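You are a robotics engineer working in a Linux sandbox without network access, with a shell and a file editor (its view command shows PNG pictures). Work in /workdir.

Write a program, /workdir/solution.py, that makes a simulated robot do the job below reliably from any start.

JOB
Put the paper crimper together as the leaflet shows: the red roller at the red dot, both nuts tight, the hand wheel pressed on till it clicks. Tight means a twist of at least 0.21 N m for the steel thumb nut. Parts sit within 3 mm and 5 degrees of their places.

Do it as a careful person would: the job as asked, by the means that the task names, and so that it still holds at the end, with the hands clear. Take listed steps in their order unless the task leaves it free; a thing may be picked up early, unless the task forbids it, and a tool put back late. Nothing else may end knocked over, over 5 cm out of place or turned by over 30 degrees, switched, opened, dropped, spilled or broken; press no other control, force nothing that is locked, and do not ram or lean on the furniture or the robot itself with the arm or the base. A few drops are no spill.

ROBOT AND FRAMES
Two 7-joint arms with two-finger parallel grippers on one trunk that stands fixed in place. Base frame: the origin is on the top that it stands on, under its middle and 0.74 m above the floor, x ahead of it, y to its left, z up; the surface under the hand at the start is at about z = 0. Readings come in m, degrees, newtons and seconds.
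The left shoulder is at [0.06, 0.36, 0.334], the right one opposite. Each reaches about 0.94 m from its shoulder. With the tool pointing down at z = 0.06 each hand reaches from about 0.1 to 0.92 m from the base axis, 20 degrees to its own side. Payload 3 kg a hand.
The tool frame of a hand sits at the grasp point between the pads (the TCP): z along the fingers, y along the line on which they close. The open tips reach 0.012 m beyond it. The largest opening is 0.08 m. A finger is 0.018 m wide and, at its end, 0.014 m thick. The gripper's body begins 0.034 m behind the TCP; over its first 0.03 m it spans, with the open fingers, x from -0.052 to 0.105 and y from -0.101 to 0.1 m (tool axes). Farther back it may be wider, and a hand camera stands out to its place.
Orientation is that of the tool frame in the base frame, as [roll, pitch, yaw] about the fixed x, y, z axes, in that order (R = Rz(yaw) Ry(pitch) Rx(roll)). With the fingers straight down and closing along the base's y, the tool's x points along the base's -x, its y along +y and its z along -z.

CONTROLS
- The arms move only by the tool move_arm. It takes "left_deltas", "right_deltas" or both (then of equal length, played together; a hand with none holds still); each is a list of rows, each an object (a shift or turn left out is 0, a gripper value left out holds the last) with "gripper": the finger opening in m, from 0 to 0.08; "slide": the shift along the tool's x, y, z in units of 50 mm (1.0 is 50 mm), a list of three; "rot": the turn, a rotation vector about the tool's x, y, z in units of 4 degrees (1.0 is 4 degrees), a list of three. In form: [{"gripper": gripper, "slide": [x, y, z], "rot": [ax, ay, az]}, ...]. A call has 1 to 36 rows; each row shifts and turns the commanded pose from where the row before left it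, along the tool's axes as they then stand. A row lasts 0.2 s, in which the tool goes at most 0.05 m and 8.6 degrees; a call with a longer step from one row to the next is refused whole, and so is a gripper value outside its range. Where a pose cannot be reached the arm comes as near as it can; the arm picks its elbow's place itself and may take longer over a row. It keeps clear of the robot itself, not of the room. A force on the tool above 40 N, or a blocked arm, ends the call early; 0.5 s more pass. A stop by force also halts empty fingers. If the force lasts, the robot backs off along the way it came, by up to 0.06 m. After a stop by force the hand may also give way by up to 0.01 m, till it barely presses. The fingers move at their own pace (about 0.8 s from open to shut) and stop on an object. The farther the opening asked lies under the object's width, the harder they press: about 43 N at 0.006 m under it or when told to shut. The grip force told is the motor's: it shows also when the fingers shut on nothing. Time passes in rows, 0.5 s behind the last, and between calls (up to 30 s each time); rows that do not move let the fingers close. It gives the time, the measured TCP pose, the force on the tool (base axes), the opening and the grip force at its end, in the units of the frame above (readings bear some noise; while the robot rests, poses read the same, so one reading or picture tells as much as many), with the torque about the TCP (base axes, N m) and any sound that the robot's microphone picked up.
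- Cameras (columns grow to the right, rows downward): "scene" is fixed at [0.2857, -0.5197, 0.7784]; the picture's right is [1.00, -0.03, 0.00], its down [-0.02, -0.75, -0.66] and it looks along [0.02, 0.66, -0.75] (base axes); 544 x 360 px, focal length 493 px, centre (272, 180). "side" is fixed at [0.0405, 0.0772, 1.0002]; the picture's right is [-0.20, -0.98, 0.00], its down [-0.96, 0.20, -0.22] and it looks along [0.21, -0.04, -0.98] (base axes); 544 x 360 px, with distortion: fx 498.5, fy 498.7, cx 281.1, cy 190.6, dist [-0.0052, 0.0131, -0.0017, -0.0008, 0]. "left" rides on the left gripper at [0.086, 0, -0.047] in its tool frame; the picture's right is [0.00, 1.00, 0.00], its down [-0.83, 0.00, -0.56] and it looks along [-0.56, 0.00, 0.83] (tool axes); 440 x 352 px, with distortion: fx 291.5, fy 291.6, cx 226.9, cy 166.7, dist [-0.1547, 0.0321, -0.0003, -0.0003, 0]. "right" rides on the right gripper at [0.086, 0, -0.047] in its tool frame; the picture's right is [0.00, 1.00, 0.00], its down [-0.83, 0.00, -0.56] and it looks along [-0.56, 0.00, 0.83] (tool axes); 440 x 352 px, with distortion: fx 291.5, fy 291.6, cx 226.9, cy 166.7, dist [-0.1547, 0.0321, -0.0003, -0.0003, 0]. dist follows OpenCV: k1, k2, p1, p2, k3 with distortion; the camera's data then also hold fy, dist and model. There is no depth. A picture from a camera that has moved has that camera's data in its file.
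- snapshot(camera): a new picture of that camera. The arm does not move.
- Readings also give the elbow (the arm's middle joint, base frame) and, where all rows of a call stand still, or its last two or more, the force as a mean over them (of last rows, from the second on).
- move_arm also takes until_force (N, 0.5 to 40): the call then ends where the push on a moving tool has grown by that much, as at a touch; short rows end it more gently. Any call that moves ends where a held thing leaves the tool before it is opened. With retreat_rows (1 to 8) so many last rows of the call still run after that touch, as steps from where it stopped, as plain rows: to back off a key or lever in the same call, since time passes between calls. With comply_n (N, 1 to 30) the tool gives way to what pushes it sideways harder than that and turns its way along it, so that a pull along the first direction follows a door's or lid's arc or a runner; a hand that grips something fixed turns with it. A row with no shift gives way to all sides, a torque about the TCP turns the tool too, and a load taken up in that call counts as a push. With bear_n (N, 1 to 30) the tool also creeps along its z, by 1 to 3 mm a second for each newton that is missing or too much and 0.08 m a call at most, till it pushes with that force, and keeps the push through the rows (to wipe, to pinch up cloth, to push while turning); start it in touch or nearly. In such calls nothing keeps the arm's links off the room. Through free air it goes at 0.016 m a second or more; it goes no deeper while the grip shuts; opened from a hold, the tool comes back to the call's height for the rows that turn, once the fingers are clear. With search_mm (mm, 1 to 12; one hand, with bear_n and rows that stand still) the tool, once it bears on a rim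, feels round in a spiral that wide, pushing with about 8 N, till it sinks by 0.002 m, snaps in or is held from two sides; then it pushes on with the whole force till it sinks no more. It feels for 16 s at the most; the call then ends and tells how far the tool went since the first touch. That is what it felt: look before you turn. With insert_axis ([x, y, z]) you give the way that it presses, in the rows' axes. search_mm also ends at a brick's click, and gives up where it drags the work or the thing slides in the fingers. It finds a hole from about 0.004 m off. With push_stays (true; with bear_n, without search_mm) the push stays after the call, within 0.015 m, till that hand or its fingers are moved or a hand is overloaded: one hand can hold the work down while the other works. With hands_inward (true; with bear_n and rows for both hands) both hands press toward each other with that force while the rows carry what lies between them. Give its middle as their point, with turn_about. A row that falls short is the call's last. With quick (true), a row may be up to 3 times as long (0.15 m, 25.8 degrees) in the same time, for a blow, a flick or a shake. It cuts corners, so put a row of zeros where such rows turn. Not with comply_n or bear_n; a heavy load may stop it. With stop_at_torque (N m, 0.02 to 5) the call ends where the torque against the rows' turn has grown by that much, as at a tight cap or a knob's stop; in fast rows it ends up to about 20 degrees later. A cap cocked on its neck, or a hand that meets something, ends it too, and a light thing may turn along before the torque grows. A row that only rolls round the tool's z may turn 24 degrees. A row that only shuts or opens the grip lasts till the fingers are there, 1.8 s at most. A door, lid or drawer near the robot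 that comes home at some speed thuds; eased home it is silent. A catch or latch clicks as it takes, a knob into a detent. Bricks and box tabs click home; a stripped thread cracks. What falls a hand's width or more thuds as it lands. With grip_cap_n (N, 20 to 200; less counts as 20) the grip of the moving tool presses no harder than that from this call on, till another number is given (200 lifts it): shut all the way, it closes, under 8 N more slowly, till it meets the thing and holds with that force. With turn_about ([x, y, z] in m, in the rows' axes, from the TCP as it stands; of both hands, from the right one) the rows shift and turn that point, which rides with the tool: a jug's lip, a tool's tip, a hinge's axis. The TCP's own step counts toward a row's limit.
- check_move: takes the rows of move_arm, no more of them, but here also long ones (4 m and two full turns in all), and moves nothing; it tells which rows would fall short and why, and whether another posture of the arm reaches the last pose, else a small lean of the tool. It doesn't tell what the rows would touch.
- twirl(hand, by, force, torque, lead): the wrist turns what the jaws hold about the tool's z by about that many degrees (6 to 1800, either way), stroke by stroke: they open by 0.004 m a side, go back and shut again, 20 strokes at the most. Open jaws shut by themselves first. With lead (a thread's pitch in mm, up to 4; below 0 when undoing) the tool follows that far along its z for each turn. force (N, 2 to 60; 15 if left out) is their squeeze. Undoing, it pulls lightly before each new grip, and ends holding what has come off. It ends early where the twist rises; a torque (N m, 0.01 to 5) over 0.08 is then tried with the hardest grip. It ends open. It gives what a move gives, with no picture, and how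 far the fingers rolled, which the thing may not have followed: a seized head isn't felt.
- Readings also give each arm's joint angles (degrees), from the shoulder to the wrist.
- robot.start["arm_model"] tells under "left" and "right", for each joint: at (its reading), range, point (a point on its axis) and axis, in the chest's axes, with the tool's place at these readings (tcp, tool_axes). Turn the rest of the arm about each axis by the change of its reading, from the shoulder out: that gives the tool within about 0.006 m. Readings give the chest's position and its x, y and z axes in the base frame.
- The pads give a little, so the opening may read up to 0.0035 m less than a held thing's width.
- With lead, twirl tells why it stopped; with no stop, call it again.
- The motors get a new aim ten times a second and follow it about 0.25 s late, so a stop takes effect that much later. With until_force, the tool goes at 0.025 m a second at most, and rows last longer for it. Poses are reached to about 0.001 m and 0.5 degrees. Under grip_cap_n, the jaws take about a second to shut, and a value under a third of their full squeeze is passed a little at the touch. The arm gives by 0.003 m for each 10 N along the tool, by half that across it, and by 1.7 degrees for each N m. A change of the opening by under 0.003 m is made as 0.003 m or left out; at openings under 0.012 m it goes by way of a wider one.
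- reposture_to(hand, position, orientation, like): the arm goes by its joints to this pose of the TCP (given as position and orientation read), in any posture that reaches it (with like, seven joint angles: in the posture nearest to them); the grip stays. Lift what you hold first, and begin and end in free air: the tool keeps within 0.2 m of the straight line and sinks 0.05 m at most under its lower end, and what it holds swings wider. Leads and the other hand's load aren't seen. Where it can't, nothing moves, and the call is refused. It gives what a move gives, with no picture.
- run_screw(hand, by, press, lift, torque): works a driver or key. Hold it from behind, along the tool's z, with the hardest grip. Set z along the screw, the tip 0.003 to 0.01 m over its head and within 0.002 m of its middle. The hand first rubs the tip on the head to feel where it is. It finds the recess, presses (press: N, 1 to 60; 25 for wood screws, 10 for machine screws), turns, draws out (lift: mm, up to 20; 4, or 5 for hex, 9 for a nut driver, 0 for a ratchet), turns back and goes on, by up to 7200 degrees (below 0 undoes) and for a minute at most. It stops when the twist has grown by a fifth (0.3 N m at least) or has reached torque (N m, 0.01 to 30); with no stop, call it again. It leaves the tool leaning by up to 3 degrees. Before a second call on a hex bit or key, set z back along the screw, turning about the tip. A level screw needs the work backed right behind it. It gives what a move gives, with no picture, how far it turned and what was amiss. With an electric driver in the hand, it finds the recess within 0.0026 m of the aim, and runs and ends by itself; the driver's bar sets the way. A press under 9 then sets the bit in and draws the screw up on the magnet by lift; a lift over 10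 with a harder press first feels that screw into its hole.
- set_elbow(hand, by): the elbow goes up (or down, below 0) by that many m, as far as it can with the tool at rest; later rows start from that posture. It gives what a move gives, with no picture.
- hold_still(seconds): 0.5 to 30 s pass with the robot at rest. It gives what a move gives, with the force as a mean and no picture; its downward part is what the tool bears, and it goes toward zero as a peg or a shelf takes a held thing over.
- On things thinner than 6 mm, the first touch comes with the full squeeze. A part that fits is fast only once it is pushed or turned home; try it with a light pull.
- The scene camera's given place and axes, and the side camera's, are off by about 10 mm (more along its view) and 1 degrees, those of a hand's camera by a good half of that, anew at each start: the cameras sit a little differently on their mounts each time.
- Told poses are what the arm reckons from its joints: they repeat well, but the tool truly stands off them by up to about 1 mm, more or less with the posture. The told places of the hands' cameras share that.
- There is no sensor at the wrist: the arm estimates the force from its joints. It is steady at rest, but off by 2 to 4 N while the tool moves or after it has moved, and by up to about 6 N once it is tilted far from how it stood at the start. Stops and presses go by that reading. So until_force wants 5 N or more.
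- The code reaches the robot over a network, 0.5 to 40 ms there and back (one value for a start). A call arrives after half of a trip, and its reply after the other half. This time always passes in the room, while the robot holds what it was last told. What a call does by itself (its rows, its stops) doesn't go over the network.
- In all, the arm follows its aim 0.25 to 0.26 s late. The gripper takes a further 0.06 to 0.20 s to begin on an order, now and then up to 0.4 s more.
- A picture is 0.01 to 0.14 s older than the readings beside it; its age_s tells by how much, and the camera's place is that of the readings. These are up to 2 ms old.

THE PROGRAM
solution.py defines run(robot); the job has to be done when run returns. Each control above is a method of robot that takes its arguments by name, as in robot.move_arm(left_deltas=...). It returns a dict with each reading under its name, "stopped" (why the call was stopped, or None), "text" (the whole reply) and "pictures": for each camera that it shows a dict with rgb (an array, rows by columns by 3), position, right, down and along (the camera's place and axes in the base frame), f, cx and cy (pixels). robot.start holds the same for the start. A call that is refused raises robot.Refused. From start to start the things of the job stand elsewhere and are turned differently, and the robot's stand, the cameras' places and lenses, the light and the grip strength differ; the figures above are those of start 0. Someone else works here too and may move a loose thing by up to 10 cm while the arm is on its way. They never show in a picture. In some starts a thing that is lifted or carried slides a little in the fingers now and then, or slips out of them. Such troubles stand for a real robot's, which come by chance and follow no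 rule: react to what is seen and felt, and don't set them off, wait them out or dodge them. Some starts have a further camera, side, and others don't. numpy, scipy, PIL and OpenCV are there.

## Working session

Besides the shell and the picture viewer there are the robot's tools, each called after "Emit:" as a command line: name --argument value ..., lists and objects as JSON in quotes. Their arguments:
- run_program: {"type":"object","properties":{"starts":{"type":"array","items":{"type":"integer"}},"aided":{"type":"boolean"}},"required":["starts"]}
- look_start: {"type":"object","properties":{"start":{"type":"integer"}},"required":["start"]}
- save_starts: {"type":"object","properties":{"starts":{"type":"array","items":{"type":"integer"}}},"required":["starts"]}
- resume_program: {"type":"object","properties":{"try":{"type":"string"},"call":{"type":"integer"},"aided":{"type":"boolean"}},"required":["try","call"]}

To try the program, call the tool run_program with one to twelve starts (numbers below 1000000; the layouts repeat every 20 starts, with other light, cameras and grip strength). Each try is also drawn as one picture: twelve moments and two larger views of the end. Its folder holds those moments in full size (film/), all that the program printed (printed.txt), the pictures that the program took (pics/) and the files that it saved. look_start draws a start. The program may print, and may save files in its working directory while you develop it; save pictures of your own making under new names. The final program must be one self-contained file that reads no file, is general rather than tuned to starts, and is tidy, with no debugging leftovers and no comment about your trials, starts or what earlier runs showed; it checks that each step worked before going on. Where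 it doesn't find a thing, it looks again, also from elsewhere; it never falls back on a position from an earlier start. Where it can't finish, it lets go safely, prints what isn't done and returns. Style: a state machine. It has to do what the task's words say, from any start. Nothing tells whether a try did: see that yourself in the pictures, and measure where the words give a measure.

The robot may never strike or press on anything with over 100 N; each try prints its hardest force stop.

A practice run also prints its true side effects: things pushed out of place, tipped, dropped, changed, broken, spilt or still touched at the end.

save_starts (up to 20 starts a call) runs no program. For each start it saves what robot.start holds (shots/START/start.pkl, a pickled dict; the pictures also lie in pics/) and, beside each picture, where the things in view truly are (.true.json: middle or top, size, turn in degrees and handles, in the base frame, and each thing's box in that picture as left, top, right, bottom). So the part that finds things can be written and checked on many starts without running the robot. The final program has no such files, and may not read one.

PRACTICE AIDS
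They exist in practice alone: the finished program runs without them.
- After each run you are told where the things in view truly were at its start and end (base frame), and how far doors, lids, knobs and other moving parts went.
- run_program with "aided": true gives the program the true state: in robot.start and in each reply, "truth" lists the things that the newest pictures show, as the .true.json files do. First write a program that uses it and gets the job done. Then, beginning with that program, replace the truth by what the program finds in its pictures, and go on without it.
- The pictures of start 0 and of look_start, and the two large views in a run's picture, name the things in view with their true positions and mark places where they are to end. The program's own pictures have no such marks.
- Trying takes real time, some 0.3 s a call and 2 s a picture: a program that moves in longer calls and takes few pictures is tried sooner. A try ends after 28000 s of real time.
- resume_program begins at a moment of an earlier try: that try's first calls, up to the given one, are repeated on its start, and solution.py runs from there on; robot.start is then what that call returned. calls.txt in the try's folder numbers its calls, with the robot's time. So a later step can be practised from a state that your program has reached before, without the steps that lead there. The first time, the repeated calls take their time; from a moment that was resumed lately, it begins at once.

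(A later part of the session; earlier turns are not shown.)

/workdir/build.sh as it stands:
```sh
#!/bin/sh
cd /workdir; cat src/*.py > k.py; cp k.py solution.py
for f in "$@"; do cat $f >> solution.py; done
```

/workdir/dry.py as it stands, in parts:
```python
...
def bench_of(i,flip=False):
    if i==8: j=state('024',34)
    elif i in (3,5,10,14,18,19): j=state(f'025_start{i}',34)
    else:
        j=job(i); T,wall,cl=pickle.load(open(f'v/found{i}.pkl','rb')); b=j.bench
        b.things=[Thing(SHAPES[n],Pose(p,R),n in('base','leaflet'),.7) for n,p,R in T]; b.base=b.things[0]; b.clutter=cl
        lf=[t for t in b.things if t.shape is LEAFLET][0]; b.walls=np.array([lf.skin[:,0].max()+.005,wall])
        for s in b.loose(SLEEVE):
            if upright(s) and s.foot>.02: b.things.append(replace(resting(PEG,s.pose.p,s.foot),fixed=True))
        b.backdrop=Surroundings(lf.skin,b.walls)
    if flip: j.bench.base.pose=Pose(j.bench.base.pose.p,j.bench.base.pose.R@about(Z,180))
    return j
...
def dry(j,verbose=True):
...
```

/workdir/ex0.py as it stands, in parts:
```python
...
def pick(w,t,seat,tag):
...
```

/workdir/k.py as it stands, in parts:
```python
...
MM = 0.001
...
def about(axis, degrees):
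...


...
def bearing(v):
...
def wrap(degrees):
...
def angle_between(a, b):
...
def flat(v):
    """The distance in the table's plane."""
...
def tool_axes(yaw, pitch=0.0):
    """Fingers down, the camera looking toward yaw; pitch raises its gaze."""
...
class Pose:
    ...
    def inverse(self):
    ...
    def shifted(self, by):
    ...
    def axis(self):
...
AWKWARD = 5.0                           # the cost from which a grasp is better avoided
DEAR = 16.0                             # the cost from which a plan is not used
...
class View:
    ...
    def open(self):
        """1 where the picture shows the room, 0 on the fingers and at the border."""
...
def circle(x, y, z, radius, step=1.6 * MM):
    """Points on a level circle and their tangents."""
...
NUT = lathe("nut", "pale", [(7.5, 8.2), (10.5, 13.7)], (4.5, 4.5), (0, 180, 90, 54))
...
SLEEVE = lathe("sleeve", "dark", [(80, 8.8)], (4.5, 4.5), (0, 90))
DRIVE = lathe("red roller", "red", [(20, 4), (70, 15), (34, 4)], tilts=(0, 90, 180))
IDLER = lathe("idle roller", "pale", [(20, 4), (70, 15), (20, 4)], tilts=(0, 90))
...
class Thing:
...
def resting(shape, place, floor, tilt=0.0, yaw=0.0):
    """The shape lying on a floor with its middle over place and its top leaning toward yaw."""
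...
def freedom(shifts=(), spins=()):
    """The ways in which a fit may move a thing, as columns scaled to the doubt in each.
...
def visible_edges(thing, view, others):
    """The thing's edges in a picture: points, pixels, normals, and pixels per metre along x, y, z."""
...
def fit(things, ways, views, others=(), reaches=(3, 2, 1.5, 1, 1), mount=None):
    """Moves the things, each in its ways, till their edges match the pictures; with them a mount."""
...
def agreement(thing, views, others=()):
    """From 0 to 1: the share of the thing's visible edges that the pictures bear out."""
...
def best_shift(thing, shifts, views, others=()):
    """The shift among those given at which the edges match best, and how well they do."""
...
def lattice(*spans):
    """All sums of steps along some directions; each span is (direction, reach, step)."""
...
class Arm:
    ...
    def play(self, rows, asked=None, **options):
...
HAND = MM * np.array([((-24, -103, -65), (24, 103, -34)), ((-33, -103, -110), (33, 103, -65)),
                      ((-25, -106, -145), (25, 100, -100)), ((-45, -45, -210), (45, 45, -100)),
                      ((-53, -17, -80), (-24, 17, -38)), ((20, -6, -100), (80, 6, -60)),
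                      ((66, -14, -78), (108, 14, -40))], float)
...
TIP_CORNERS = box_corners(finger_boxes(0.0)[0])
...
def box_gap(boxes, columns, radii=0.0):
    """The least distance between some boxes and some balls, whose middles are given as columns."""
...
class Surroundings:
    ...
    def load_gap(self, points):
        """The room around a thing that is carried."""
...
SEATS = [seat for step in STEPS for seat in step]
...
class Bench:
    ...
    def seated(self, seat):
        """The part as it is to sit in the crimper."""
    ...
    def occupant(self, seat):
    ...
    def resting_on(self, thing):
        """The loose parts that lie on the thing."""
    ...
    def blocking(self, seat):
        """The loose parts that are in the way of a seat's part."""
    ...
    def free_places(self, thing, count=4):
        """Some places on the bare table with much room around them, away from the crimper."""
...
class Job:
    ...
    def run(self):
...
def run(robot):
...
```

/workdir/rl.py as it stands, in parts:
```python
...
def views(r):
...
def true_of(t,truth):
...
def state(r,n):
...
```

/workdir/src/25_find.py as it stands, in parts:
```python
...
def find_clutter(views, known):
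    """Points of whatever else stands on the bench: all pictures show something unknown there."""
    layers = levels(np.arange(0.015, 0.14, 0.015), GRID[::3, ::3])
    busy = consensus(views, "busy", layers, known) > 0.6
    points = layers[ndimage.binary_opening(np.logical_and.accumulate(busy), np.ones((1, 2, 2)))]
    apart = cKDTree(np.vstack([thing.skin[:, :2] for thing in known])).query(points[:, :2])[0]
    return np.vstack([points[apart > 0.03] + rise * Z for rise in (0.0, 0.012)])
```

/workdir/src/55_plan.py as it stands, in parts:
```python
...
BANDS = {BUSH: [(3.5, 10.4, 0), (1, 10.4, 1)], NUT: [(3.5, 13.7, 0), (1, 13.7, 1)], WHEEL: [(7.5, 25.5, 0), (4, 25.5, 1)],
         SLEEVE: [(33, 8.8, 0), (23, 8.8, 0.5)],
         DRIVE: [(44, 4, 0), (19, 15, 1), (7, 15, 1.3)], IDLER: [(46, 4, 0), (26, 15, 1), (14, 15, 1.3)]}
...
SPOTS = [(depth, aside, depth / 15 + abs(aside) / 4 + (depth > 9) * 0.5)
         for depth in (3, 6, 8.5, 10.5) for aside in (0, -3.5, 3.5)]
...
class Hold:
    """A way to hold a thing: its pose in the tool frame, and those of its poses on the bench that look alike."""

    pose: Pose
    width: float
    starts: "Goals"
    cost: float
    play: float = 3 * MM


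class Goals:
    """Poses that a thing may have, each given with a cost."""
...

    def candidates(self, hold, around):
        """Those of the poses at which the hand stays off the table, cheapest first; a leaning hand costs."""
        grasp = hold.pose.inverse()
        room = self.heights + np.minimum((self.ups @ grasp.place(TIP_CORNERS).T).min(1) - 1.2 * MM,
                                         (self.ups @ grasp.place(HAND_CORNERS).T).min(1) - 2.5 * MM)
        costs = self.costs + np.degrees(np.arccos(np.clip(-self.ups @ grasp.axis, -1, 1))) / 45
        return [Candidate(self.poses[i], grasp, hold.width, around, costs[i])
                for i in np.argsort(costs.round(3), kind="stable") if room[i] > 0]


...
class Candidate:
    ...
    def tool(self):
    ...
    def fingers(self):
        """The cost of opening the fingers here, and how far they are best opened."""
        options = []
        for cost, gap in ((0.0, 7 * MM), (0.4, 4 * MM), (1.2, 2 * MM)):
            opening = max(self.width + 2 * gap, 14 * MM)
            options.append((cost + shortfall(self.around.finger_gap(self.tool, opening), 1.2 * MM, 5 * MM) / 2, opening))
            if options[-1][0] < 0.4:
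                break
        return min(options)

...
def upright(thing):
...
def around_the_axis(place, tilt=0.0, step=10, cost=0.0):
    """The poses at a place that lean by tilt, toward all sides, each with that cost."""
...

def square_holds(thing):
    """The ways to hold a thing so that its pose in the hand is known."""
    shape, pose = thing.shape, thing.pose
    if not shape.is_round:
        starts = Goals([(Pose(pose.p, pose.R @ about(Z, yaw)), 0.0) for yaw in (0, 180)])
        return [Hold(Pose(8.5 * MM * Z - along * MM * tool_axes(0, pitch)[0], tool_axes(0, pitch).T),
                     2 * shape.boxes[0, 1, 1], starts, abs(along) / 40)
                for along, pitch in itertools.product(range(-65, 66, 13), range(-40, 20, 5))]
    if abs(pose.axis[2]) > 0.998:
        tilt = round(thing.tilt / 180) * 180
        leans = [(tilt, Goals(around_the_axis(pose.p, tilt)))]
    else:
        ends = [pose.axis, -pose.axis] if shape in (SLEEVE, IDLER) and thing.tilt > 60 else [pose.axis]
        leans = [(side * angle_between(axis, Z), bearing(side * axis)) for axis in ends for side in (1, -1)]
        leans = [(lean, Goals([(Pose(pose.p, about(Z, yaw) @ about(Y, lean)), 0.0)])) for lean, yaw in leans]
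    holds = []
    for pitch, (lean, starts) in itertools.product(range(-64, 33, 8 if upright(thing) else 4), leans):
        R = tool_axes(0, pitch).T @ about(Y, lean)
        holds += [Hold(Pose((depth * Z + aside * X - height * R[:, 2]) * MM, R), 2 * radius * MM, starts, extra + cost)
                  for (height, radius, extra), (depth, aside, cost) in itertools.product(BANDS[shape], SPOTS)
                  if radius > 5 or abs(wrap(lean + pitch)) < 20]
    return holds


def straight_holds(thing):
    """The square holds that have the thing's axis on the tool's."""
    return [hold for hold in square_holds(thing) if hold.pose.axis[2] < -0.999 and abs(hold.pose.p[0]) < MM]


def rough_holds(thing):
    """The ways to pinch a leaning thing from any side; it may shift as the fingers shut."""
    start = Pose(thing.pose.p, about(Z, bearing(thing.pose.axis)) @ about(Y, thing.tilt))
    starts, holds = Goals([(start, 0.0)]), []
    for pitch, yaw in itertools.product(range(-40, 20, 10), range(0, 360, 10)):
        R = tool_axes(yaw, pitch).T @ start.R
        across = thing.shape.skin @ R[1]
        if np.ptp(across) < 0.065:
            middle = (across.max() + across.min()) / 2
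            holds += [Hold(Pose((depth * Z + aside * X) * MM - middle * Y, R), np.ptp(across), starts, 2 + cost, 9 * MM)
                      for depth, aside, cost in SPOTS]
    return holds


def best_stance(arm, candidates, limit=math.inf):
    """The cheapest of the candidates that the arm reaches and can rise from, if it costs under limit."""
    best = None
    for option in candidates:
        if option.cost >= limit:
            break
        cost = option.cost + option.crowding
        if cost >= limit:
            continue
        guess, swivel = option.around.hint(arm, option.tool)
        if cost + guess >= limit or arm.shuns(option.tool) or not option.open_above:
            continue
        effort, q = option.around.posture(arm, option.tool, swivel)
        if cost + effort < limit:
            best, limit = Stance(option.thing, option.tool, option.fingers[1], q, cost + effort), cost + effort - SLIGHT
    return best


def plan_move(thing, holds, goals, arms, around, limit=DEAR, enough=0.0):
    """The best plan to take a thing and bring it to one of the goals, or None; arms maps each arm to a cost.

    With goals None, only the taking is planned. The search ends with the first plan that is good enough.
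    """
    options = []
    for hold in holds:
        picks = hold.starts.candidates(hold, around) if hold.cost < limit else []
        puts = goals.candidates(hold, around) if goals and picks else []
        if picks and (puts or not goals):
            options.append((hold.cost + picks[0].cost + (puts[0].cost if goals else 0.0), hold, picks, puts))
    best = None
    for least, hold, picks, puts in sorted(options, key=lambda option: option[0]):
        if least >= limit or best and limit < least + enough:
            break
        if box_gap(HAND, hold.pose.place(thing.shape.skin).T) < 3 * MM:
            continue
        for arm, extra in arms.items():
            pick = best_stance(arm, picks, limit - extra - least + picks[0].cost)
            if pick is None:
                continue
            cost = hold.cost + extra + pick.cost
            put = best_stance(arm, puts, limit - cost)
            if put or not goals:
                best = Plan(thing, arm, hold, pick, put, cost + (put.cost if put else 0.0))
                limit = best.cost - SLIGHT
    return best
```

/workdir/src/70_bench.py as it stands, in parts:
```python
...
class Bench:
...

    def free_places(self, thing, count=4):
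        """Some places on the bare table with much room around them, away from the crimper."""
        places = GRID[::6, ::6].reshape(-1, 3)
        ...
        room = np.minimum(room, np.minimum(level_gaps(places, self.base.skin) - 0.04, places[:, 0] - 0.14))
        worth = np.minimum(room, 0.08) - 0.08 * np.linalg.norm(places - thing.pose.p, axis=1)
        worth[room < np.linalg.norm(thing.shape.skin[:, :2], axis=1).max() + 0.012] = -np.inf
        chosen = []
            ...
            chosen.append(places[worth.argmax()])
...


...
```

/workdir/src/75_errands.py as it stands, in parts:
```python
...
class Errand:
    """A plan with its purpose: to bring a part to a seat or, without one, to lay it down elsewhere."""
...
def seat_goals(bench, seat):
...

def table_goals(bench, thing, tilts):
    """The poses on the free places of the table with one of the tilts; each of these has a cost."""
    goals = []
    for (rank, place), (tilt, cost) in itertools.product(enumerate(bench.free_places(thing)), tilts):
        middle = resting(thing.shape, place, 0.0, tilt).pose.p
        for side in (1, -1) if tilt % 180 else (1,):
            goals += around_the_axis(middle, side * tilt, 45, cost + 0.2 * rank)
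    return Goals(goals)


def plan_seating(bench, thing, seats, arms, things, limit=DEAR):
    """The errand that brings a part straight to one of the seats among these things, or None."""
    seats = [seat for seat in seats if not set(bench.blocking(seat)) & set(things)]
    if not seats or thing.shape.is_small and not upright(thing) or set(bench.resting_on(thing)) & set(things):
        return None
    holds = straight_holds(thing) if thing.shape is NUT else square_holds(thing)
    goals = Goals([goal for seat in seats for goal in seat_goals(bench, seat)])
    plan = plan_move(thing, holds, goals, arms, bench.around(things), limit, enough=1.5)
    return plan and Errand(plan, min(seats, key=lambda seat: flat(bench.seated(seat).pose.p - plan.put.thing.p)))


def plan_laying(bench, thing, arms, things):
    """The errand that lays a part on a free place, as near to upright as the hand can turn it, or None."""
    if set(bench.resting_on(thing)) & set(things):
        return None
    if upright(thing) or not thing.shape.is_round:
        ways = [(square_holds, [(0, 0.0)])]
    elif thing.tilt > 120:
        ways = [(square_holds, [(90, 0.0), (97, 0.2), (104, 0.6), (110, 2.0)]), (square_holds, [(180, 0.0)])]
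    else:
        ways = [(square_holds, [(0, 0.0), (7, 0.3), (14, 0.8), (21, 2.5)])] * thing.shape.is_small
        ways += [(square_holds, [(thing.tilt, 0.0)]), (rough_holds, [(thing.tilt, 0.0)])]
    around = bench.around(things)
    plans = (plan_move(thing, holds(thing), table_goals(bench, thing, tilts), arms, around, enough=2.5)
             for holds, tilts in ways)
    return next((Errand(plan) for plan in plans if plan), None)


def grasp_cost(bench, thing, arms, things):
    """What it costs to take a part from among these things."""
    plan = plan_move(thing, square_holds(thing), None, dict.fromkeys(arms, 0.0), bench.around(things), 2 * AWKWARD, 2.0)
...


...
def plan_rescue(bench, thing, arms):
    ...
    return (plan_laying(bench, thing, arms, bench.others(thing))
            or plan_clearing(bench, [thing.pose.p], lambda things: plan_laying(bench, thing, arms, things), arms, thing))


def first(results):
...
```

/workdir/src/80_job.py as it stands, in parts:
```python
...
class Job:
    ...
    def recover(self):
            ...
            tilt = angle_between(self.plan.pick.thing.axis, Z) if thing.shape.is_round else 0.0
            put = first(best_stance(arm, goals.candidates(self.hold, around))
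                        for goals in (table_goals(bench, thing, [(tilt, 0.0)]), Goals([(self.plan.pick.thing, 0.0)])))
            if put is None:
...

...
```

```bash
cd /workdir; python - <<'E'
p='src/55_plan.py'; s=open(p).read()
s=s.replace('''    """A way to hold a thing: its pose in the tool frame, and those of its poses on the bench that look alike."""
''','''    """A way to hold a thing: its pose in the tool frame, and those of its poses on the bench that look alike.

    The shutting fingers draw it to their middle by sway, and may then stand off its width by play.
    """
''').replace('''    play: float = 3 * MM
''','''    sway: float = 0.0
    play: float = 3 * MM
''')
s=s.replace('''    def candidates(self, hold, around):''','''    def candidates(self, hold, around, sway=0.0):''').replace('''        grasp = hold.pose.inverse()
        room''','''        grasp = hold.pose.shifted(sway * Y).inverse()
        room''').replace("grasp, hold.width, around, costs[i])","grasp, hold.width + 2 * abs(sway), around, costs[i])")
s=s.replace("opening = max(self.width + 2 * gap, 14 * MM)","opening = min(max(self.width + 2 * gap, 14 * MM), 0.08)")
s=s.replace("picks = hold.starts.candidates(hold, around) if","picks = hold.starts.candidates(hold, around, hold.sway) if")
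s=s.replace('''        if box_gap(HAND, hold.pose.place(thing.shape.skin).T) < 3 * MM:
            continue
''','''        if box_gap(HAND, hold.pose.place(thing.shape.skin).T) < 3 * MM:
            continue
        if hold.sway:
            picks = [pick for pick in picks if around.load_gap(thing.skin - hold.sway * pick.tool.R[:, 1]) > 2 * MM]
''').replace("pick = best_stance(arm, picks, limit - extra - least + picks[0].cost)","pick = best_stance(arm, picks, limit - extra - hold.cost - (puts[0].cost if goals else 0.0))")
a=s.index("def square_holds"); b=s.index("def straight_holds")
s=s[:a]+'''def plate_holds(thing):
    """The ways to hold the plate across its width, with the fingertips just over its underside."""
    starts = Goals([(Pose(thing.pose.p, thing.pose.R @ about(Z, yaw)), 0.0) for yaw in (0, 180)])
    holds = []
    for along, pitch in itertools.product(range(-65, 66, 13), range(-40, 25, 5)):
        R = tool_axes(0, pitch)
        height = 1.5 * MM - thing.shape.half - (TIP_CORNERS @ R[2]).min()
        holds.append(Hold(Pose(np.array([along * MM, 0, height]), R).inverse(), 2 * thing.shape.boxes[0, 1, 1],
                          starts, abs(along) / 40 + abs(pitch) / 30))
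    return holds


def round_holds(thing):
    """The ways to hold a round part square to its axis."""
    shape, pose = thing.shape, thing.pose
    if abs(pose.axis[2]) > 0.998:
        tilt = round(thing.tilt / 180) * 180
        leans = [(tilt, Goals(around_the_axis(pose.p, tilt)))]
    else:
        ends = [pose.axis, -pose.axis] if shape in (SLEEVE, IDLER) and thing.tilt > 60 else [pose.axis]
        leans = [(side * angle_between(axis, Z), bearing(side * axis)) for axis in ends for side in (1, -1)]
        leans = [(lean, Goals([(Pose(pose.p, about(Z, yaw) @ about(Y, lean)), 0.0)])) for lean, yaw in leans]
    holds = []
    for pitch, (lean, starts) in itertools.product(range(-64, 33, 8 if upright(thing) else 4), leans):
        R = tool_axes(0, pitch).T @ about(Y, lean)
        holds += [Hold(Pose((depth * Z + aside * X - height * R[:, 2]) * MM, R), 2 * radius * MM, starts, extra + cost)
                  for (height, radius, extra), (depth, aside, cost) in itertools.product(BANDS[shape], SPOTS)
                  if radius > 5 or abs(wrap(lean + pitch)) < 20]
    return holds


def square_holds(thing):
    """The ways to hold a thing so that its pose in the hand is known."""
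    return round_holds(thing) if thing.shape.is_round else plate_holds(thing)


'''+s[b:]
a=s.index("def rough_holds"); b=s.index("def best_stance")
s=s[:a]+'''def rough_holds(thing):
    """The ways to get hold of a thing that is hemmed in; it may shift as the fingers shut."""
    shape, holds = thing.shape, []
    start = Pose(thing.pose.p, about(Z, bearing(thing.pose.axis)) @ about(Y, thing.tilt))
    starts = Goals([(start, 0.0)])
    if shape in (DRIVE, IDLER) and abs(thing.tilt - 90) < 10:
        _, _, bottom, top, _ = shape.rounds[1]
        for pitch, side in itertools.product(range(-30, 21, 10), (90, -90)):
            R = tool_axes(bearing(start.axis) + side, pitch).T @ start.R
            holds.append(Hold(Pose(18 * MM * Z - (bottom + top) / 2 * R[:, 2], R), top - bottom, starts, 1.0))
    if shape.is_small and abs(start.axis[2]) < 0.998:
        for pitch, yaw in itertools.product(range(-40, 21, 10), range(0, 360, 10)):
            R = tool_axes(yaw, pitch).T @ start.R
            across = shape.skin @ R[1]
            middle = (across.max() + across.min()) / 2
            holds += [Hold(Pose((depth * Z + aside * X) * MM - middle * Y, R), np.ptp(across), starts, cost, play=9 * MM)
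                      for depth, aside, cost in SPOTS]
    elif not (shape.is_round and upright(thing)):
        holds += [replace(hold, cost=hold.cost + 1, sway=side * min(0.02, 0.035 - hold.width / 2))
                  for hold in square_holds(thing) if hold.cost < 2 for side in (1, -1)]
    return holds


'''+s[b:]
open(p,'w').write(s)

p='src/75_errands.py'; s=open(p).read()
a=s.index("def table_goals"); b=s.index("def grasp_cost")
s=s[:a]+'''def table_goals(bench, thing, tilts):
    """The poses on the free places of the table with one of the tilts; each of these has a cost."""
    goals = []
    for (rank, place), (tilt, cost) in itertools.product(enumerate(bench.free_places(thing)), tilts):
        middle = resting(thing.shape, place, 0.0, tilt).pose.p
        for side in (1, -1) if tilt % 180 else (1,):
            goals += around_the_axis(middle, side * tilt, 45, cost + 0.2 * rank)
    return goals


def settled(shape, pose):
    """A part as it comes to lie when it is let go on the table in a pose."""
    tilt = angle_between(pose.axis, Z)
    if not shape.is_small:
        return Thing(shape, pose)
    return resting(shape, pose.p, 0.0, min(shape.tilts, key=lambda rest: abs(rest - tilt)), bearing(pose.axis))


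def plan_seating(bench, thing, seats, arms, things, limit=DEAR):
    """The errand that brings a part straight to one of the seats among these things, or None."""
    seats = [seat for seat in seats if not set(bench.blocking(seat)) & set(things)]
    if not seats or thing.shape.is_small and not upright(thing) or set(bench.resting_on(thing)) & set(things):
        return None
    holds = straight_holds(thing) if thing.shape is NUT else square_holds(thing)
    goals = Goals([goal for seat in seats for goal in seat_goals(bench, seat)])
    plan = plan_move(thing, holds, goals, arms, bench.around(things), limit, enough=1.5)
    return plan and Errand(plan, min(seats, key=lambda seat: flat(bench.seated(seat).pose.p - plan.put.thing.p)))


def turning_tilts(thing):
    """The tilts at which to let go of a part so that it comes to lie nearer to upright, each with a cost."""
    if thing.tilt > 120:
        return [(90, 0.0), (97, 0.2), (104, 0.6), (110, 2.0)]
    return [(0, 0.0), (7, 0.3), (14, 0.8), (21, 2.5)] if thing.shape.is_small and not upright(thing) else []


def outlook(bench, thing, arms, things):
    """What the next move of a part will cost: turning it, or else seating it."""
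    if tilts := turning_tilts(thing):
        holds, goals = square_holds(thing), table_goals(bench, thing, tilts)
    else:
        holds = straight_holds(thing) if thing.shape is NUT else square_holds(thing)
        goals = [goal for seat in SEATS if seat.shape is thing.shape and not bench.occupant(seat)
                 for goal in seat_goals(bench, seat)]
    plan = plan_move(thing, holds, Goals(goals), dict.fromkeys(arms, 0.0), bench.around(things), enough=2.5)
    return plan.cost if plan else DEAR


def plan_laying(bench, thing, arms, things, tries=6):
    """The errand that lays a part on a free place, as near to upright as the hand can turn it, or None.

    Of some tries, that one is taken which is cheapest together with the move after it.
    """
    if set(bench.resting_on(thing)) & set(things):
        return None
    around, as_it_lies = bench.around(things), [(0 if upright(thing) else thing.tilt, 0.0)]
    for family, tilts in ((square_holds, turning_tilts(thing)), (square_holds, as_it_lies), (rough_holds, as_it_lies)):
        holds, goals, best = family(thing), table_goals(bench, thing, tilts), (math.inf, None)
        for _ in range(tries):
            plan = plan_move(thing, holds, Goals(goals), arms, around, enough=2.5)
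            if plan is None:
                break
            then = settled(thing.shape, plan.put.thing)
            cost = outlook(bench, then, arms, things) if tries > 1 else 0.0
            best = min(best, (plan.cost + cost, plan), key=lambda pair: pair[0])
            if cost < AWKWARD:
                break
            goals = [(pose, cost) for pose, cost in goals
                     if flat(pose.p - then.pose.p) > MM or not upright(then) and (pose.axis * then.pose.axis)[:2].sum() < 0.2]
        if best[1]:
            return Errand(best[1])
    return None


'''+s[b:]
s=s.replace("lambda things: plan_laying(bench, thing, arms, things), arms, thing))","lambda things: plan_laying(bench, thing, arms, things, 1), arms, thing))")
open(p,'w').write(s)
p='src/55_plan.py'; s=open(p).read()
s=s.replace('''    options = []
    for hold in holds:
        picks = hold.starts.candidates(hold, around, hold.sway) if hold.cost < limit else []
''','''    options = []
    for hold in holds if goals is None or goals.poses else ():
        picks = hold.starts.candidates(hold, around, hold.sway) if hold.cost < limit else []
''')
open(p,'w').write(s)
p='src/25_find.py'; s=open(p).read()
s=s.replace("    return np.vstack([points[apart > 0.03] + rise * Z for rise in (0.0, 0.012)])","    return points[apart > 0.03]")
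open(p,'w').write(s)
p='src/80_job.py'; s=open(p).read()
s=s.replace("""first(best_stance(arm, goals.candidates(self.hold, around))
                        for goals in (table_goals(bench, thing, [(tilt, 0.0)]), Goals([(self.plan.pick.thing, 0.0)])))""","""first(best_stance(arm, Goals(goals).candidates(self.hold, around))
                        for goals in (table_goals(bench, thing, [(tilt, 0.0)]), [(self.plan.pick.thing, 0.0)]))""")
open(p,'w').write(s)
s=open('dry.py').read()
s=s.replace("    if flip:","    c=j.bench.clutter; j.bench.clutter=c[np.abs((c[:,2]*1000+1)%15-1)<.5]\n    if flip:")
s=s.replace("    if i==8: j=state('024',34)","    if i==8: j=state('024',112)")
open('dry.py','w').write(s)
E
./build.sh; export OMP_NUM_THREADS=1 OPENBLAS_NUM_THREADS=1; timeout 570 python dry.py q 0 7 9 11 12 3 5 10 > o2 & timeout 570 python dry.py q 6 15 17 14 18 19 8 > o1; wait; cat o2 o1
```

```text
== 0
  16.3s  r bush[312.1 104.5  26. ] t0 -> ('lower bush', -15.5) cost 6.0 | y-120 p-8 c2.4 | y60 p-8 c2.4
  6.3s  r bush[299.2  37.2  26. ] t0 -> ('lower bush', 15.5) cost 9.4 | y80 p-8 c3.0 | y-120 p-8 c4.2
  32.9s  r bush[139.7 121.4   8. ] t0 -> ('upper bush', -15.5) cost 4.9 | y-120 p-8 c2.5 | y30 p-8 c1.3
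  14.9s  r bush[245.3 252.1   8. ] t0 -> ('upper bush', 15.5) cost 5.3 | y140 p8 c2.9 | y50 p8 c1.2
  4.4s  l nut[255.1 141.6   9. ] t0 -> table[195. 205.   9.] t0 cost 15.8 | y-20 p24 c3.1 | y180 p24 c9.9
  3.6s  r nut[195. 205.   9.] t0 -> table[ 465. -215.    9.] t0 cost 3.9 | y110 p16 c1.3 | y45 p16 c1.0
total 89s 14 errands r6 r9 r1 r0 r1 r2 r3 r5 r5 r1 l16 r4 r0 r2 DONE
== 7
  9.8s  r bush[287.8 177.2   8. ] t0 -> ('lower bush', -15.5) cost 2.7 | y-0 p-0 c0.1 | y70 p-0 c1.4
  1.6s  l red roller[487.4 -28.   15. ] t90 -> ('red roller', -15.5) cost 10.1 | y-0 p-28 c2.6 | y-10 p62 c4.1
  14.5s  r bush[310.7 241.3   8. ] t0 -> ('upper bush', -15.5) cost 3.2 | y-0 p-0 c0.1 | y40 p-0 c0.4
total 40s 12 errands r3 r3 l10 l0 l2 l2 l5 r3 r3 r0 r2 r2 DONE
== 9
  2.6s  r red roller[512.4  90.3  15. ] t90 -> table[255. 145.  15.] t90 cost 3.3 | y-11 p-10 c2.0 | y-90 p-10 c0.4
  1.4s upper bush NONE
total 21s 10 errands r3 r4 r3 r4 r0 r2 r2 r0 r3 FAILED
== 11
  7.6s  r bush[ 261.3 -101.2    8. ] t0 -> ('lower bush', 15.5) cost 3.9 | y-100 p-8 c0.3 | y-60 p-8 c1.5
  4.1s  r bush[224.   -8.1   9.3] t57 -> table[225.  -80.    9.2] t14 cost 3.8 | y82 p4 c0.2 | y-0 p-39 c1.7
total 24s 13 errands r3 r4 r0 r0 r2 r2 l7 l2 r4 r2 r0 r0 r2 DONE
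== 12
  10.0s  r bush[ 309.9 -109.1    8. ] t0 -> ('lower bush', -15.5) cost 3.5 | y-0 p-0 c0.4 | y120 p-0 c1.0
  7.8s  r bush[283.4 294.    8. ] t0 -> ('lower bush', 15.5) cost 4.1 | y30 p-8 c0.8 | y-60 p-8 c1.2
  2.6s  r bush[ 386.6 -203.6    9.3] t57 -> table[ 480.  -305.     9.3] t57 cost 2.6 | y10 p-0 c1.2 | y-51 p-0 c0.2
  2.1s  r bush[ 480.  -305.     9.3] t57 -> table[ 480.  -305.     8.7] t7 cost 3.3 | y45 p-32 c2.2 | y90 p18 c0.7
total 29s 14 errands r3 r4 r0 r0 r2 r2 r2 r2 r3 r3 r2 r0 r1 r1 DONE
== 3
  11.9s  r bush[414.6 143.6  26. ] t0 -> ('lower bush', -15.5) cost 7.5 | y110 p-8 c2.4 | y60 p-8 c4.0
  7.6s  r bush[439.4 188.9  26. ] t0 -> ('lower bush', 15.5) cost 5.7 | y90 p-0 c2.0 | y60 p-0 c2.5
  6.7s  l sleeve[490.7 419.8  66. ] t0 -> ('sleeve', 66) cost 3.4 | y-0 p-8 c0.2 | y-50 p-8 c1.2
  2.6s  l bush[472.1 150.8   8. ] t0 -> table[255. 115.   8.] t0 cost 4.1 | y160 p8 c3.2 | y-90 p8 c0.4
  5.7s  l plate[226.9 288.2   5. ] t0 -> ('plate', 0) cost 6.1 | y-100 p-35 c2.9 | y-90 p-35 c0.8
  21.7s  r bush[275.  254.7   8. ] t0 -> ('upper bush', -15.5) cost 3.6 | y20 p-0 c0.5 | y40 p-0 c0.4
total 68s 13 errands r8 r6 r0 r0 r2 l3 l4 l6 r4 r2 r0 l7 l2 DONE
== 5
  6.8s  r bush[321.5 -84.6   8. ] t0 -> ('lower bush', -15.5) cost 2.8 | y-0 p-0 c0.2 | y70 p-0 c1.4
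  22.8s  r bush[242.5 100.5   8. ] t0 -> ('lower bush', 15.5) cost 4.7 | y-0 p-0 c0.1 | y60 p-0 c3.4
total 46s 12 errands r3 r5 r0 r0 r2 r2 r0 r2 r2 r0 r0 r4 DONE
== 10
  11.5s  r bush[317.3 -52.7   8. ] t0 -> ('lower bush', 15.5) cost 4.3 | y30 p-0 c0.1 | y-110 p-0 c2.9
  5.9s  r bush[ 485.3 -215.8    8. ] t0 -> ('upper bush', -15.5) cost 1.7 | y50 p-0 c0.1 | y40 p-0 c0.4
  3.8s  r nut[148.1  -2.7   9. ] t0 -> table[225. -80.   9.] t0 cost 4.1 | y30 p-40 c2.5 | y-45 p-40 c1.2
total 29s 13 errands r3 r4 r0 r0 r2 r2 r1 r2 r3 r0 r4 r1 r2 DONE
== 6
  25.3s  r bush[201.9 -97.3   8. ] t0 -> ('lower bush', -15.5) cost 6.3 | y-50 p-8 c0.9 | y70 p-8 c4.2
  8.5s  r bush[327.6  12.5  26. ] t0 -> table[ 450. -215.    8.] t0 cost 8.0 | y-170 p-48 c3.6 | y-45 p-48 c2.3
  8.0s  r bush[325.  215.4   8. ] t180 -> table[270. 250.   8.] t180 cost 2.3 | y80 p-0 c0.5 | y180 p-0 c0.6
  6.4s  r bush[270. 250.   8.] t180 -> table[210.   55.   12.5] t110 cost 12.5 | y150 p20 c1.3 | y-90 p-50 c9.0
  3.8s  r bush[210.   55.   10.4] t90 -> table[210.  -35.    9.6] t21 cost 6.9 | y-90 p24 c1.6 | y-45 p-45 c4.8
  5.1s  r bush[210. -35.   8.] t0 -> ('upper bush', 15.5) cost 3.2 | y-0 p-0 c1.5 | y50 p-0 c0.4
  3.7s  r nut[196.9 240.2   9. ] t0 -> table[210. 145.   9.] t0 cost 3.4 | y120 p24 c1.6 | y90 p24 c1.2
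total 76s 17 errands r3 r6 r0 l2 l2 l2 r3 r8 r2 r2 r12 r7 r3 r1 r3 r1 r2 DONE
== 15
  5.6s  r red roller[568.6 -35.   15. ] t90 -> table[ 570. -140.   15.] t90 cost 6.4 | y-177 p-24 c2.9 | y135 p-24 c0.8
  1.3s  r hand wheel[477.9 157.1  13.5] t0 -> table[255.  145.   13.5] t0 cost 3.0 | y-160 p-0 c2.4 | y-0 p-0 c0.1
  9.5s  r bush[183.2  79.    8. ] t180 -> table[255.  -35.   12.5] t110 cost 7.8 | y160 p24 c1.3 | y90 p-46 c4.3
  3.0s  r bush[255.  -35.   10.4] t90 -> table[255.  -35.    9.6] t21 cost 6.4 | y90 p24 c1.2 | y-0 p-45 c4.8
  2.5s  r nut[479.9  62.5   9. ] t0 -> table[570. -50.   9.] t0 cost 1.5 | y150 p8 c1.1 | y45 p8 c0.2
  5.6s  r nut[204.4 223.8   9. ] t0 -> table[225.  40.   9.] t0 cost 4.1 | y170 p16 c3.3 | y135 p16 c0.6
total 42s 18 errands r3 r3 r6 r5 r0 r2 r2 r3 r0 r2 r8 r6 r2 r2 r0 r4 r0 r0 DONE
== 17
  5.8s  r idle roller[461.4 121.2  55. ] t0 -> table[315. 325.  55.] t0 cost 0.6 | y-0 p-0 c0.0 | y-0 p-0 c0.4
  4.2s  l bush[334.5  92.9  10.4] t90 -> table[255.  100.    9.6] t21 cost 7.9 | y-175 p-44 c2.3 | y90 p25 c3.5
  7.6s  r bush[412.2 -70.8   8. ] t180 -> table[255.  -5.   8.] t180 cost 5.6 | y100 p-0 c1.8 | y-0 p-0 c0.2
  7.2s  r bush[255.  -5.   8.] t180 -> table[255.   -5.   12.5] t110 cost 7.3 | y100 p24 c1.1 | y-90 p-46 c4.0
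  3.1s  r bush[255.   -5.   10.4] t90 -> table[255.   -5.    9.6] t21 cost 6.9 | y-90 p24 c1.6 | y90 p-45 c4.9
total 47s 17 errands r3 r1 r4 r1 r0 r2 r2 r1 l8 l3 r6 r7 r7 r2 r0 r0 r3 DONE
== 14
  16.9s  r bush[263.  -53.5   8. ] t0 -> ('lower bush', 15.5) cost 4.1 | y-0 p-0 c0.4 | y-110 p-0 c2.5
  6.2s  r bush[377.1 371.3   8. ] t0 -> ('upper bush', -15.5) cost 2.7 | y-0 p-0 c1.1 | y40 p-0 c0.4
  2.7s  r bush[349.2  28.2   8. ] t0 -> ('upper bush', 15.5) cost 10.8 | y30 p24 c5.5 | y-130 p24 c3.2
total 33s 12 errands r4 r4 r0 r0 r2 r2 r0 r3 r11 r1 r1 r3 DONE
== 18
  6.9s  r bush[288.8 274.5   8. ] t0 -> ('lower bush', -15.5) cost 2.8 | y30 p-0 c0.2 | y70 p-0 c1.4
  7.5s  r bush[497.3 213.1   8. ] t0 -> ('lower bush', 15.5) cost 4.0 | y-30 p-0 c0.8 | y-120 p-0 c1.1
  4.4s  r bush[364.6  20.3   8. ] t0 -> table[255.  25.   8.] t0 cost 8.7 | y180 p-48 c4.2 | y90 p-48 c3.3
total 37s 13 errands r3 r4 r0 r0 r2 r2 r0 r6 r9 r2 r0 r0 r4 DONE
== 19
  17.5s  r bush[343.  304.7   8. ] t0 -> ('lower bush', -15.5) cost 5.3 | y-0 p-0 c0.1 | y70 p-0 c3.1
total 28s 12 errands r5 r5 r5 r0 r2 r2 r0 r2 r2 r0 r1 r1 DONE
== 8
  6.8s  r bush[327.   -9.2   8. ] t0 -> ('lower bush', -15.5) cost 2.6 | y-0 p-0 c0.0 | y70 p-0 c1.4
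  5.4s  r bush[299.  -63.5   8. ] t0 -> ('lower bush', 15.5) cost 3.2 | y110 p-0 c0.3 | y-120 p-0 c1.7
  1.4s  l bush[463.9 101.7   8. ] t0 -> table[285.  10.   8.] t0 cost 3.9 | y140 p8 c3.2 | y-0 p8 c0.3
  16.1s  r bush[243.5 314.9   8. ] t0 -> ('upper bush', 15.5) cost 7.2 | y-50 p-24 c2.1 | y90 p-24 c1.6
  2.9s  r nut[316.3 428.2   9. ] t0 -> table[225. 190.   9.] t0 cost 3.2 | y-100 p-16 c1.0 | y-90 p-16 c1.9
total 41s 14 errands r3 r3 r0 r0 r2 l3 l4 l1 l2 r7 r0 r3 r1 r3 DONE
```

```bash
cd /workdir; python - <<'E'
p='src/70_bench.py'; s=open(p).read()
s=s.replace("def free_places(self, thing, count=4):","def free_places(self, thing, count=8):")
s=s.replace('''        worth = np.minimum(room, 0.08)''','''        room[np.linalg.norm(places - self.base.pose.p, axis=1) > 0.33] = 0.0
        worth = np.minimum(room, 0.08)''').replace("with much room around them, away from the crimper.","with much room around them, neither at the crimper nor far off.")
open(p,'w').write(s)
p='src/75_errands.py'; s=open(p).read()
s=s.replace("cost + 0.2 * rank","cost + 0.15 * rank")
open(p,'w').write(s)
E
./build.sh; cat > t12.py <<'E'
from dry import *
import cProfile,pstats
j=bench_of(int(sys.argv[1]))
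cProfile.run("dry(j,False)",'/tmp/prof')
pstats.Stats('/tmp/prof').sort_stats('cumtime').print_stats(24)
E
export OMP_NUM_THREADS=1 OPENBLAS_NUM_THREADS=1; timeout 400 python t12.py 0 | cut -c1-150 | grep -v "^$"
```

```text
  18.1s  r bush[312.1 104.5  26. ] t0 -> ('lower bush', -15.5) cost 6.0 | y-120 p-8 c2.4 | y60 p-8 c2.4
  6.5s  r bush[299.2  37.2  26. ] t0 -> ('lower bush', 15.5) cost 9.4 | y80 p-8 c3.0 | y-120 p-8 c4.2
  28.5s  r bush[139.7 121.4   8. ] t0 -> ('upper bush', -15.5) cost 4.9 | y-120 p-8 c2.5 | y30 p-8 c1.3
  12.1s  r bush[245.3 252.1   8. ] t0 -> ('upper bush', 15.5) cost 5.3 | y140 p8 c2.9 | y50 p8 c1.2
  1.5s  l nut[255.1 141.6   9. ] t0 -> table[ 465. -200.    9.] t0 cost 7.3 | y-30 p24 c2.6 | y135 p24 c1.8
total 79s 13 errands r6 r9 r1 r0 r1 r2 r3 r5 r5 r1 l7 r2 r2 DONE
Fri Dec 25 19:17:35 2026    /tmp/prof
         19790834 function calls (19644400 primitive calls) in 78.460 seconds
   Ordered by: cumulative time
   List reduced from 326 to 24 due to restriction <24>
   ncalls  tottime  percall  cumtime  percall filename:lineno(function)
        1    0.000    0.000   78.639   78.639 {built-in method builtins.exec}
        1    0.000    0.000   78.638   78.638 <string>:1(<module>)
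        1    0.001    0.001   78.638   78.638 /workdir/dry.py:18(dry)
       13    0.005    0.000   78.627    6.048 /workdir/k.py:1692(next_errand)
       90    0.185    0.002   76.840    0.854 /workdir/k.py:1319(plan_move)
     8616    0.447    0.000   69.724    0.008 /workdir/k.py:1301(best_stance)
       22    0.094    0.004   51.581    2.345 /workdir/k.py:1599(plan_seating)
    11110    0.211    0.000   34.814    0.003 /workdir/k.py:1095(posture)
   120667    0.427    0.000   27.184    0.000 /workdir/k.py:1190(crowding)
       66    0.004    0.000   25.689    0.389 /workdir/k.py:1661(later_trouble)
       65    0.144    0.002   25.537    0.393 /workdir/k.py:1655(grasp_cost)
   149/30    0.000    0.000   19.925    0.664 {built-in method builtins.next}
       15    0.000    0.000   19.920    1.328 /workdir/k.py:1688(first)
   180913    8.597    0.000   18.577    0.000 /workdir/k.py:1074(hand_gap)
       13    0.001    0.000   18.543    1.426 /workdir/k.py:1695(<genexpr>)
    19937    5.135    0.000   18.257    0.001 /workdir/k.py:870(reach)
    11110    0.490    0.000   17.781    0.002 /workdir/k.py:887(posture)
    26337    0.357    0.000   15.364    0.001 /workdir/k.py:1106(hint)
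    76562    2.123    0.000   11.519    0.000 /workdir/k.py:1069(finger_gap)
   132796    8.417    0.000   10.659    0.000 /workdir/k.py:1008(box_gap)
    25630    0.279    0.000    9.776    0.000 /workdir/k.py:1179(fingers)
    17386    1.548    0.000    9.746    0.001 /workdir/k.py:1085(arm_gap)
   133547    5.978    0.000    8.206    0.000 /workdir/k.py:862(forward)
```

```bash
cd /workdir; cat > t14.py <<'E'
from rl import *
V=[v for v in views('024') if v.tag=='carry']
def in_hand(thing,view,others):
    x,y,z=view.tool.R.T
    trial=replace(thing)
    shift,m=best_shift(trial,lattice((x,9*MM,.75*MM),(z,9*MM,.75*MM)),[view])
    trial.pose=trial.pose.shifted(shift)
    fit([trial],[freedom([x*2*MM,z*2*MM],[y*2])],[view],(),(3,2,1.5,1,1))
    return trial,agreement(trial,[view])
ims=[]
for v in V[:14]:
    x=true_of(v.held,v.truth); R=v.tool.R; out=[]
    for d in (np.zeros(3),np.array([0,0,.005]),np.array([.004,0,0])):
        t=replace(v.held,pose=v.held.pose.shifted(d)); tr,a=in_hand(t,v,())
        out.append(f"{(tr.pose.p-x['centre'])@R*1e3} {angle_between(tr.pose.axis,v.held.pose.axis):.1f} a{a:.2f}")
    print(v.held.shape.name[:6],(x['centre']-v.held.pose.p)@R*1e3,'a%.2f'%agreement(v.held,[v]),'|',' | '.join(out))
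    im=np.ascontiguousarray(cv2.resize(v.rgb.astype(np.uint8)[...,::-1],None,fx=1,fy=1))
    for u in visible_edges(tr,v,())[1]: cv2.circle(im,tuple(u.round().astype(int)),0,(255,0,255))
    ims.append(im)
cv2.imwrite('v/m.png',np.vstack([np.hstack(ims[k:k+3]) for k in (0,3,6)]))
E
python t14.py
```

```text
bush [-0.4 -0.4  3.9] a0.04 | [-2.9  0.4  1. ] 3.7 a0.50 | [-2.4  0.4  0.6] 3.2 a0.47 | [-10.5   3.8   5.5] 0.6 a0.14
bush [ 0.5 -0.5 -0.4] a0.29 | [-3.3  0.5  1.9] 1.5 a0.34 | [-4.1  0.5  2.5] 1.6 a0.36 | [-12.7  -3.    7.6] 0.1 a0.11
red ro [-0.3  0.  -0.1] a0.51 | [ 1.1 -0.  -2. ] 1.2 a0.59 | [ 1. -0. -3.] 0.5 a0.57 | [-2.8  3.7  7. ] 0.6 a0.21
idle r [-1.2  0.3  0.2] a0.26 | [-1.8 -0.3  1.9] 0.8 a0.32 | [-7.  -0.3  4.3] 0.9 a0.40 | [ 1.7 -4.3 -6.9] 0.4 a0.19
sleeve [-0.   0.  -0.4] a0.53 | [ 0.1 -0.   0.3] 0.6 a0.56 | [-0.8 -0.   0.9] 0.4 a0.56 | [-3.1 -3.8  2.3] 0.2 a0.10
sleeve [-0.9 -0.2 -0.3] a0.59 | [ 1.4  0.2 -0.6] 1.1 a0.68 | [ 1.5  0.2 -0.7] 1.1 a0.68 | [-8.6  4.1  5.4] 0.2 a0.09
plate [ 0.2 -0.5 -0.4] a0.51 | [-0.1  0.5  0.4] 0.3 a0.55 | [-0.1  0.5  0.4] 0.3 a0.54 | [-1.6 -3.5 10.6] 0.2 a0.19
bush [-0.7  0.3  1.1] a0.33 | [-2.4 -0.3  1.4] 2.8 a0.45 | [-2.2 -0.2  1.3] 2.8 a0.45 | [-7.8 -4.3  5.3] 1.0 a0.14
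bush [-0.1  0.6  0.4] a0.25 | [-1.4 -0.6  1.1] 0.5 a0.47 | [-1.  -0.5  0.9] 0.4 a0.47 | [ 3.  -4.6 -1.8] 0.7 a0.13
bush [-0.4  0.4 -0. ] a0.24 | [-1.2 -0.4  0.5] 0.6 a0.49 | [-1.3 -0.4  0.6] 0.5 a0.49 | [-6.5 -4.4  4.5] 0.0 a0.11
bush [ 0.2 -0.2 -0.3] a0.45 | [-0.8  0.2  0.6] 0.9 a0.48 | [-0.6  0.2  0.4] 1.0 a0.48 | [-5.4 -3.8  3.9] 0.2 a0.10
bush [ 0.  -0.5  0.2] a0.46 | [-0.7  0.5  0.1] 0.6 a0.49 | [-0.7  0.5  0.1] 0.6 a0.49 | [-8.2 -3.5  5.5] 0.5 a0.11
bush [ 0.5 -0.1 -0.1] a0.40 | [-2.3  0.1  1.7] 0.3 a0.47 | [-2.4  0.1  1.8] 0.3 a0.47 | [-8.6 -3.9  6.1] 0.3 a0.10
bush [-0.6 -0.3 -0.2] a0.12 | [-2.3  0.3  1.2] 0.4 a0.48 | [-2.4  0.3  1.3] 0.4 a0.48 | [-2.  -3.7 -4.5] 1.0 a0.16
```

View /workdir/v/m.png

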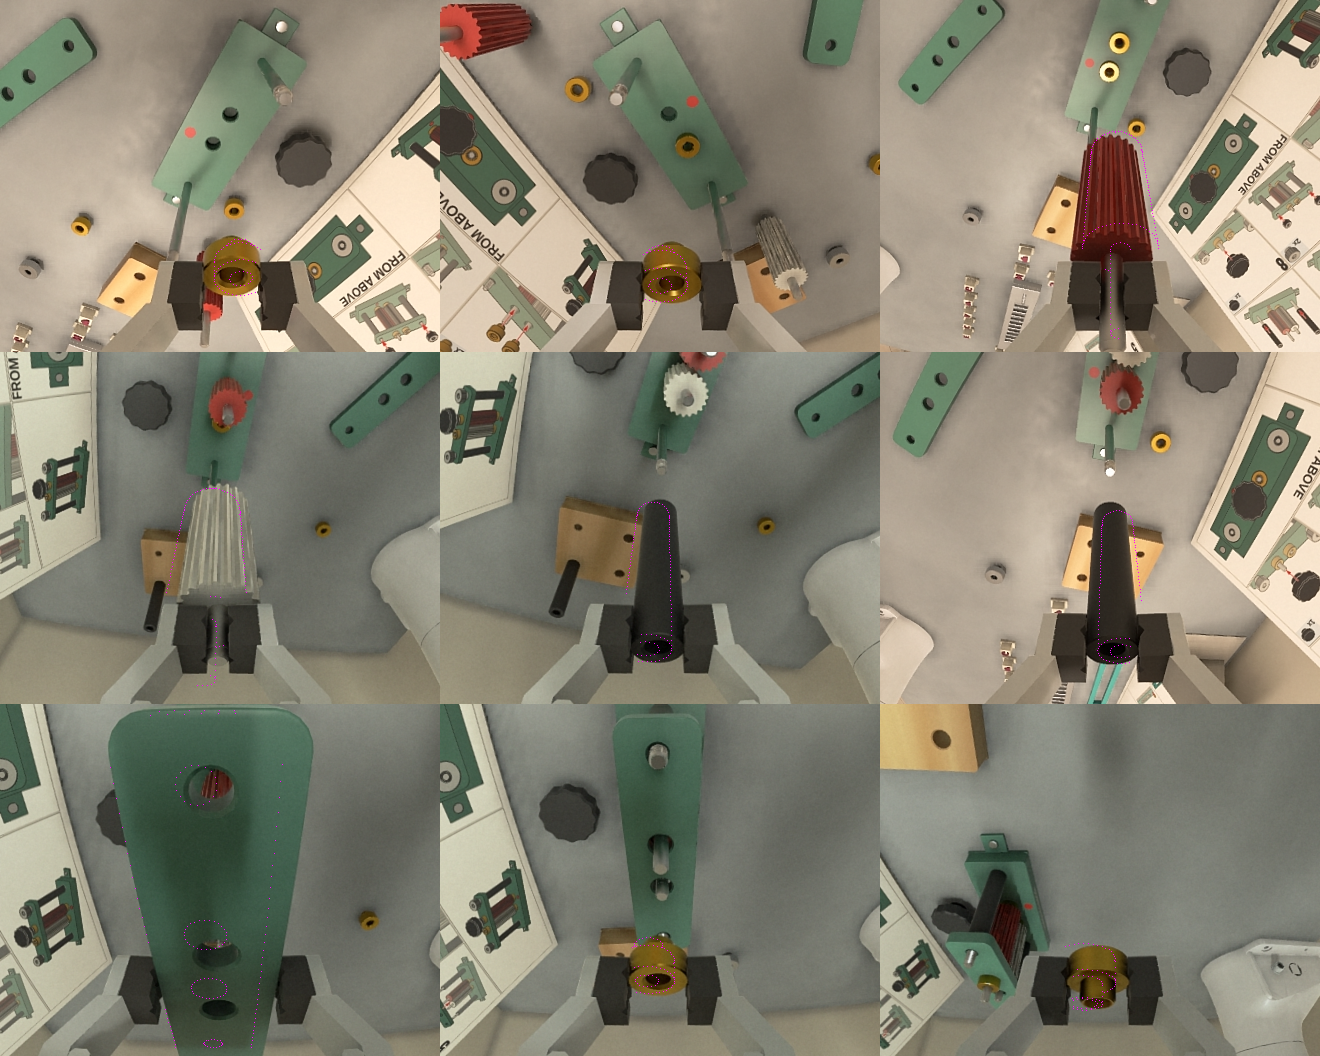

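```bash
cd /workdir; cat > t14.py <<'E'
from rl import *
V=[v for v in views('024') if v.tag=='carry']
def sag(thing,view):
    across=view.tool.R[:,1]
    drops=np.arange(-3,13,.5)*MM
    sc=[max(agreement(replace(thing,pose=thing.pose.shifted(s*MM*across-d*Z)),[view]) for s in (-.5,0,.5)) for d in drops]
    return drops[np.argmax(sc)],max(sc),np.sort(sc)[len(sc)//2]
for v in V[:14]:
    x=true_of(v.held,v.truth); out=[]
    for d in (0,.003,.007):
        t=replace(v.held,pose=v.held.pose.shifted(d*Z)); t0=time.time(); s,a,m=sag(t,v)
        out.append(f"{(t.pose.p[2]-s-x['centre'][2])*1e3:.1f} a{a:.2f}/{m:.2f}")
    print(v.held.shape.name[:6],' | '.join(out),'%.2fs'%(time.time()-t0))
E
python t14.py
```

```text
bush 0.9 a0.34/0.10 | 0.9 a0.34/0.09 | 0.9 a0.34/0.10 0.17s
bush -0.4 a0.38/0.07 | -0.4 a0.38/0.07 | -0.4 a0.38/0.08 0.15s
red ro 2.4 a0.55/0.44 | 3.9 a0.55/0.48 | 9.9 a0.56/0.53 0.24s
idle r 0.7 a0.36/0.28 | 0.7 a0.36/0.29 | 0.7 a0.36/0.31 0.24s
sleeve -0.4 a0.58/0.37 | -0.4 a0.58/0.40 | -0.4 a0.58/0.40 0.17s
sleeve 0.2 a0.60/0.39 | 0.2 a0.60/0.42 | 0.2 a0.60/0.42 0.18s
plate -0.4 a0.51/0.09 | -0.4 a0.51/0.09 | -0.4 a0.51/0.09 0.14s
bush 1.0 a0.33/0.07 | 1.0 a0.33/0.08 | 1.0 a0.33/0.10 0.18s
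bush -0.1 a0.54/0.11 | -0.1 a0.54/0.11 | -0.1 a0.54/0.11 0.15s
bush 0.5 a0.42/0.11 | 0.5 a0.42/0.11 | 0.5 a0.42/0.10 0.14s
bush -0.3 a0.45/0.11 | -0.3 a0.45/0.11 | -0.3 a0.45/0.10 0.16s
bush 0.2 a0.46/0.12 | 0.2 a0.46/0.12 | 0.2 a0.46/0.11 0.15s
bush -0.1 a0.47/0.11 | -0.1 a0.47/0.11 | -0.1 a0.47/0.10 0.16s
bush 0.8 a0.44/0.13 | 0.8 a0.44/0.13 | 0.8 a0.44/0.12 0.16s
```

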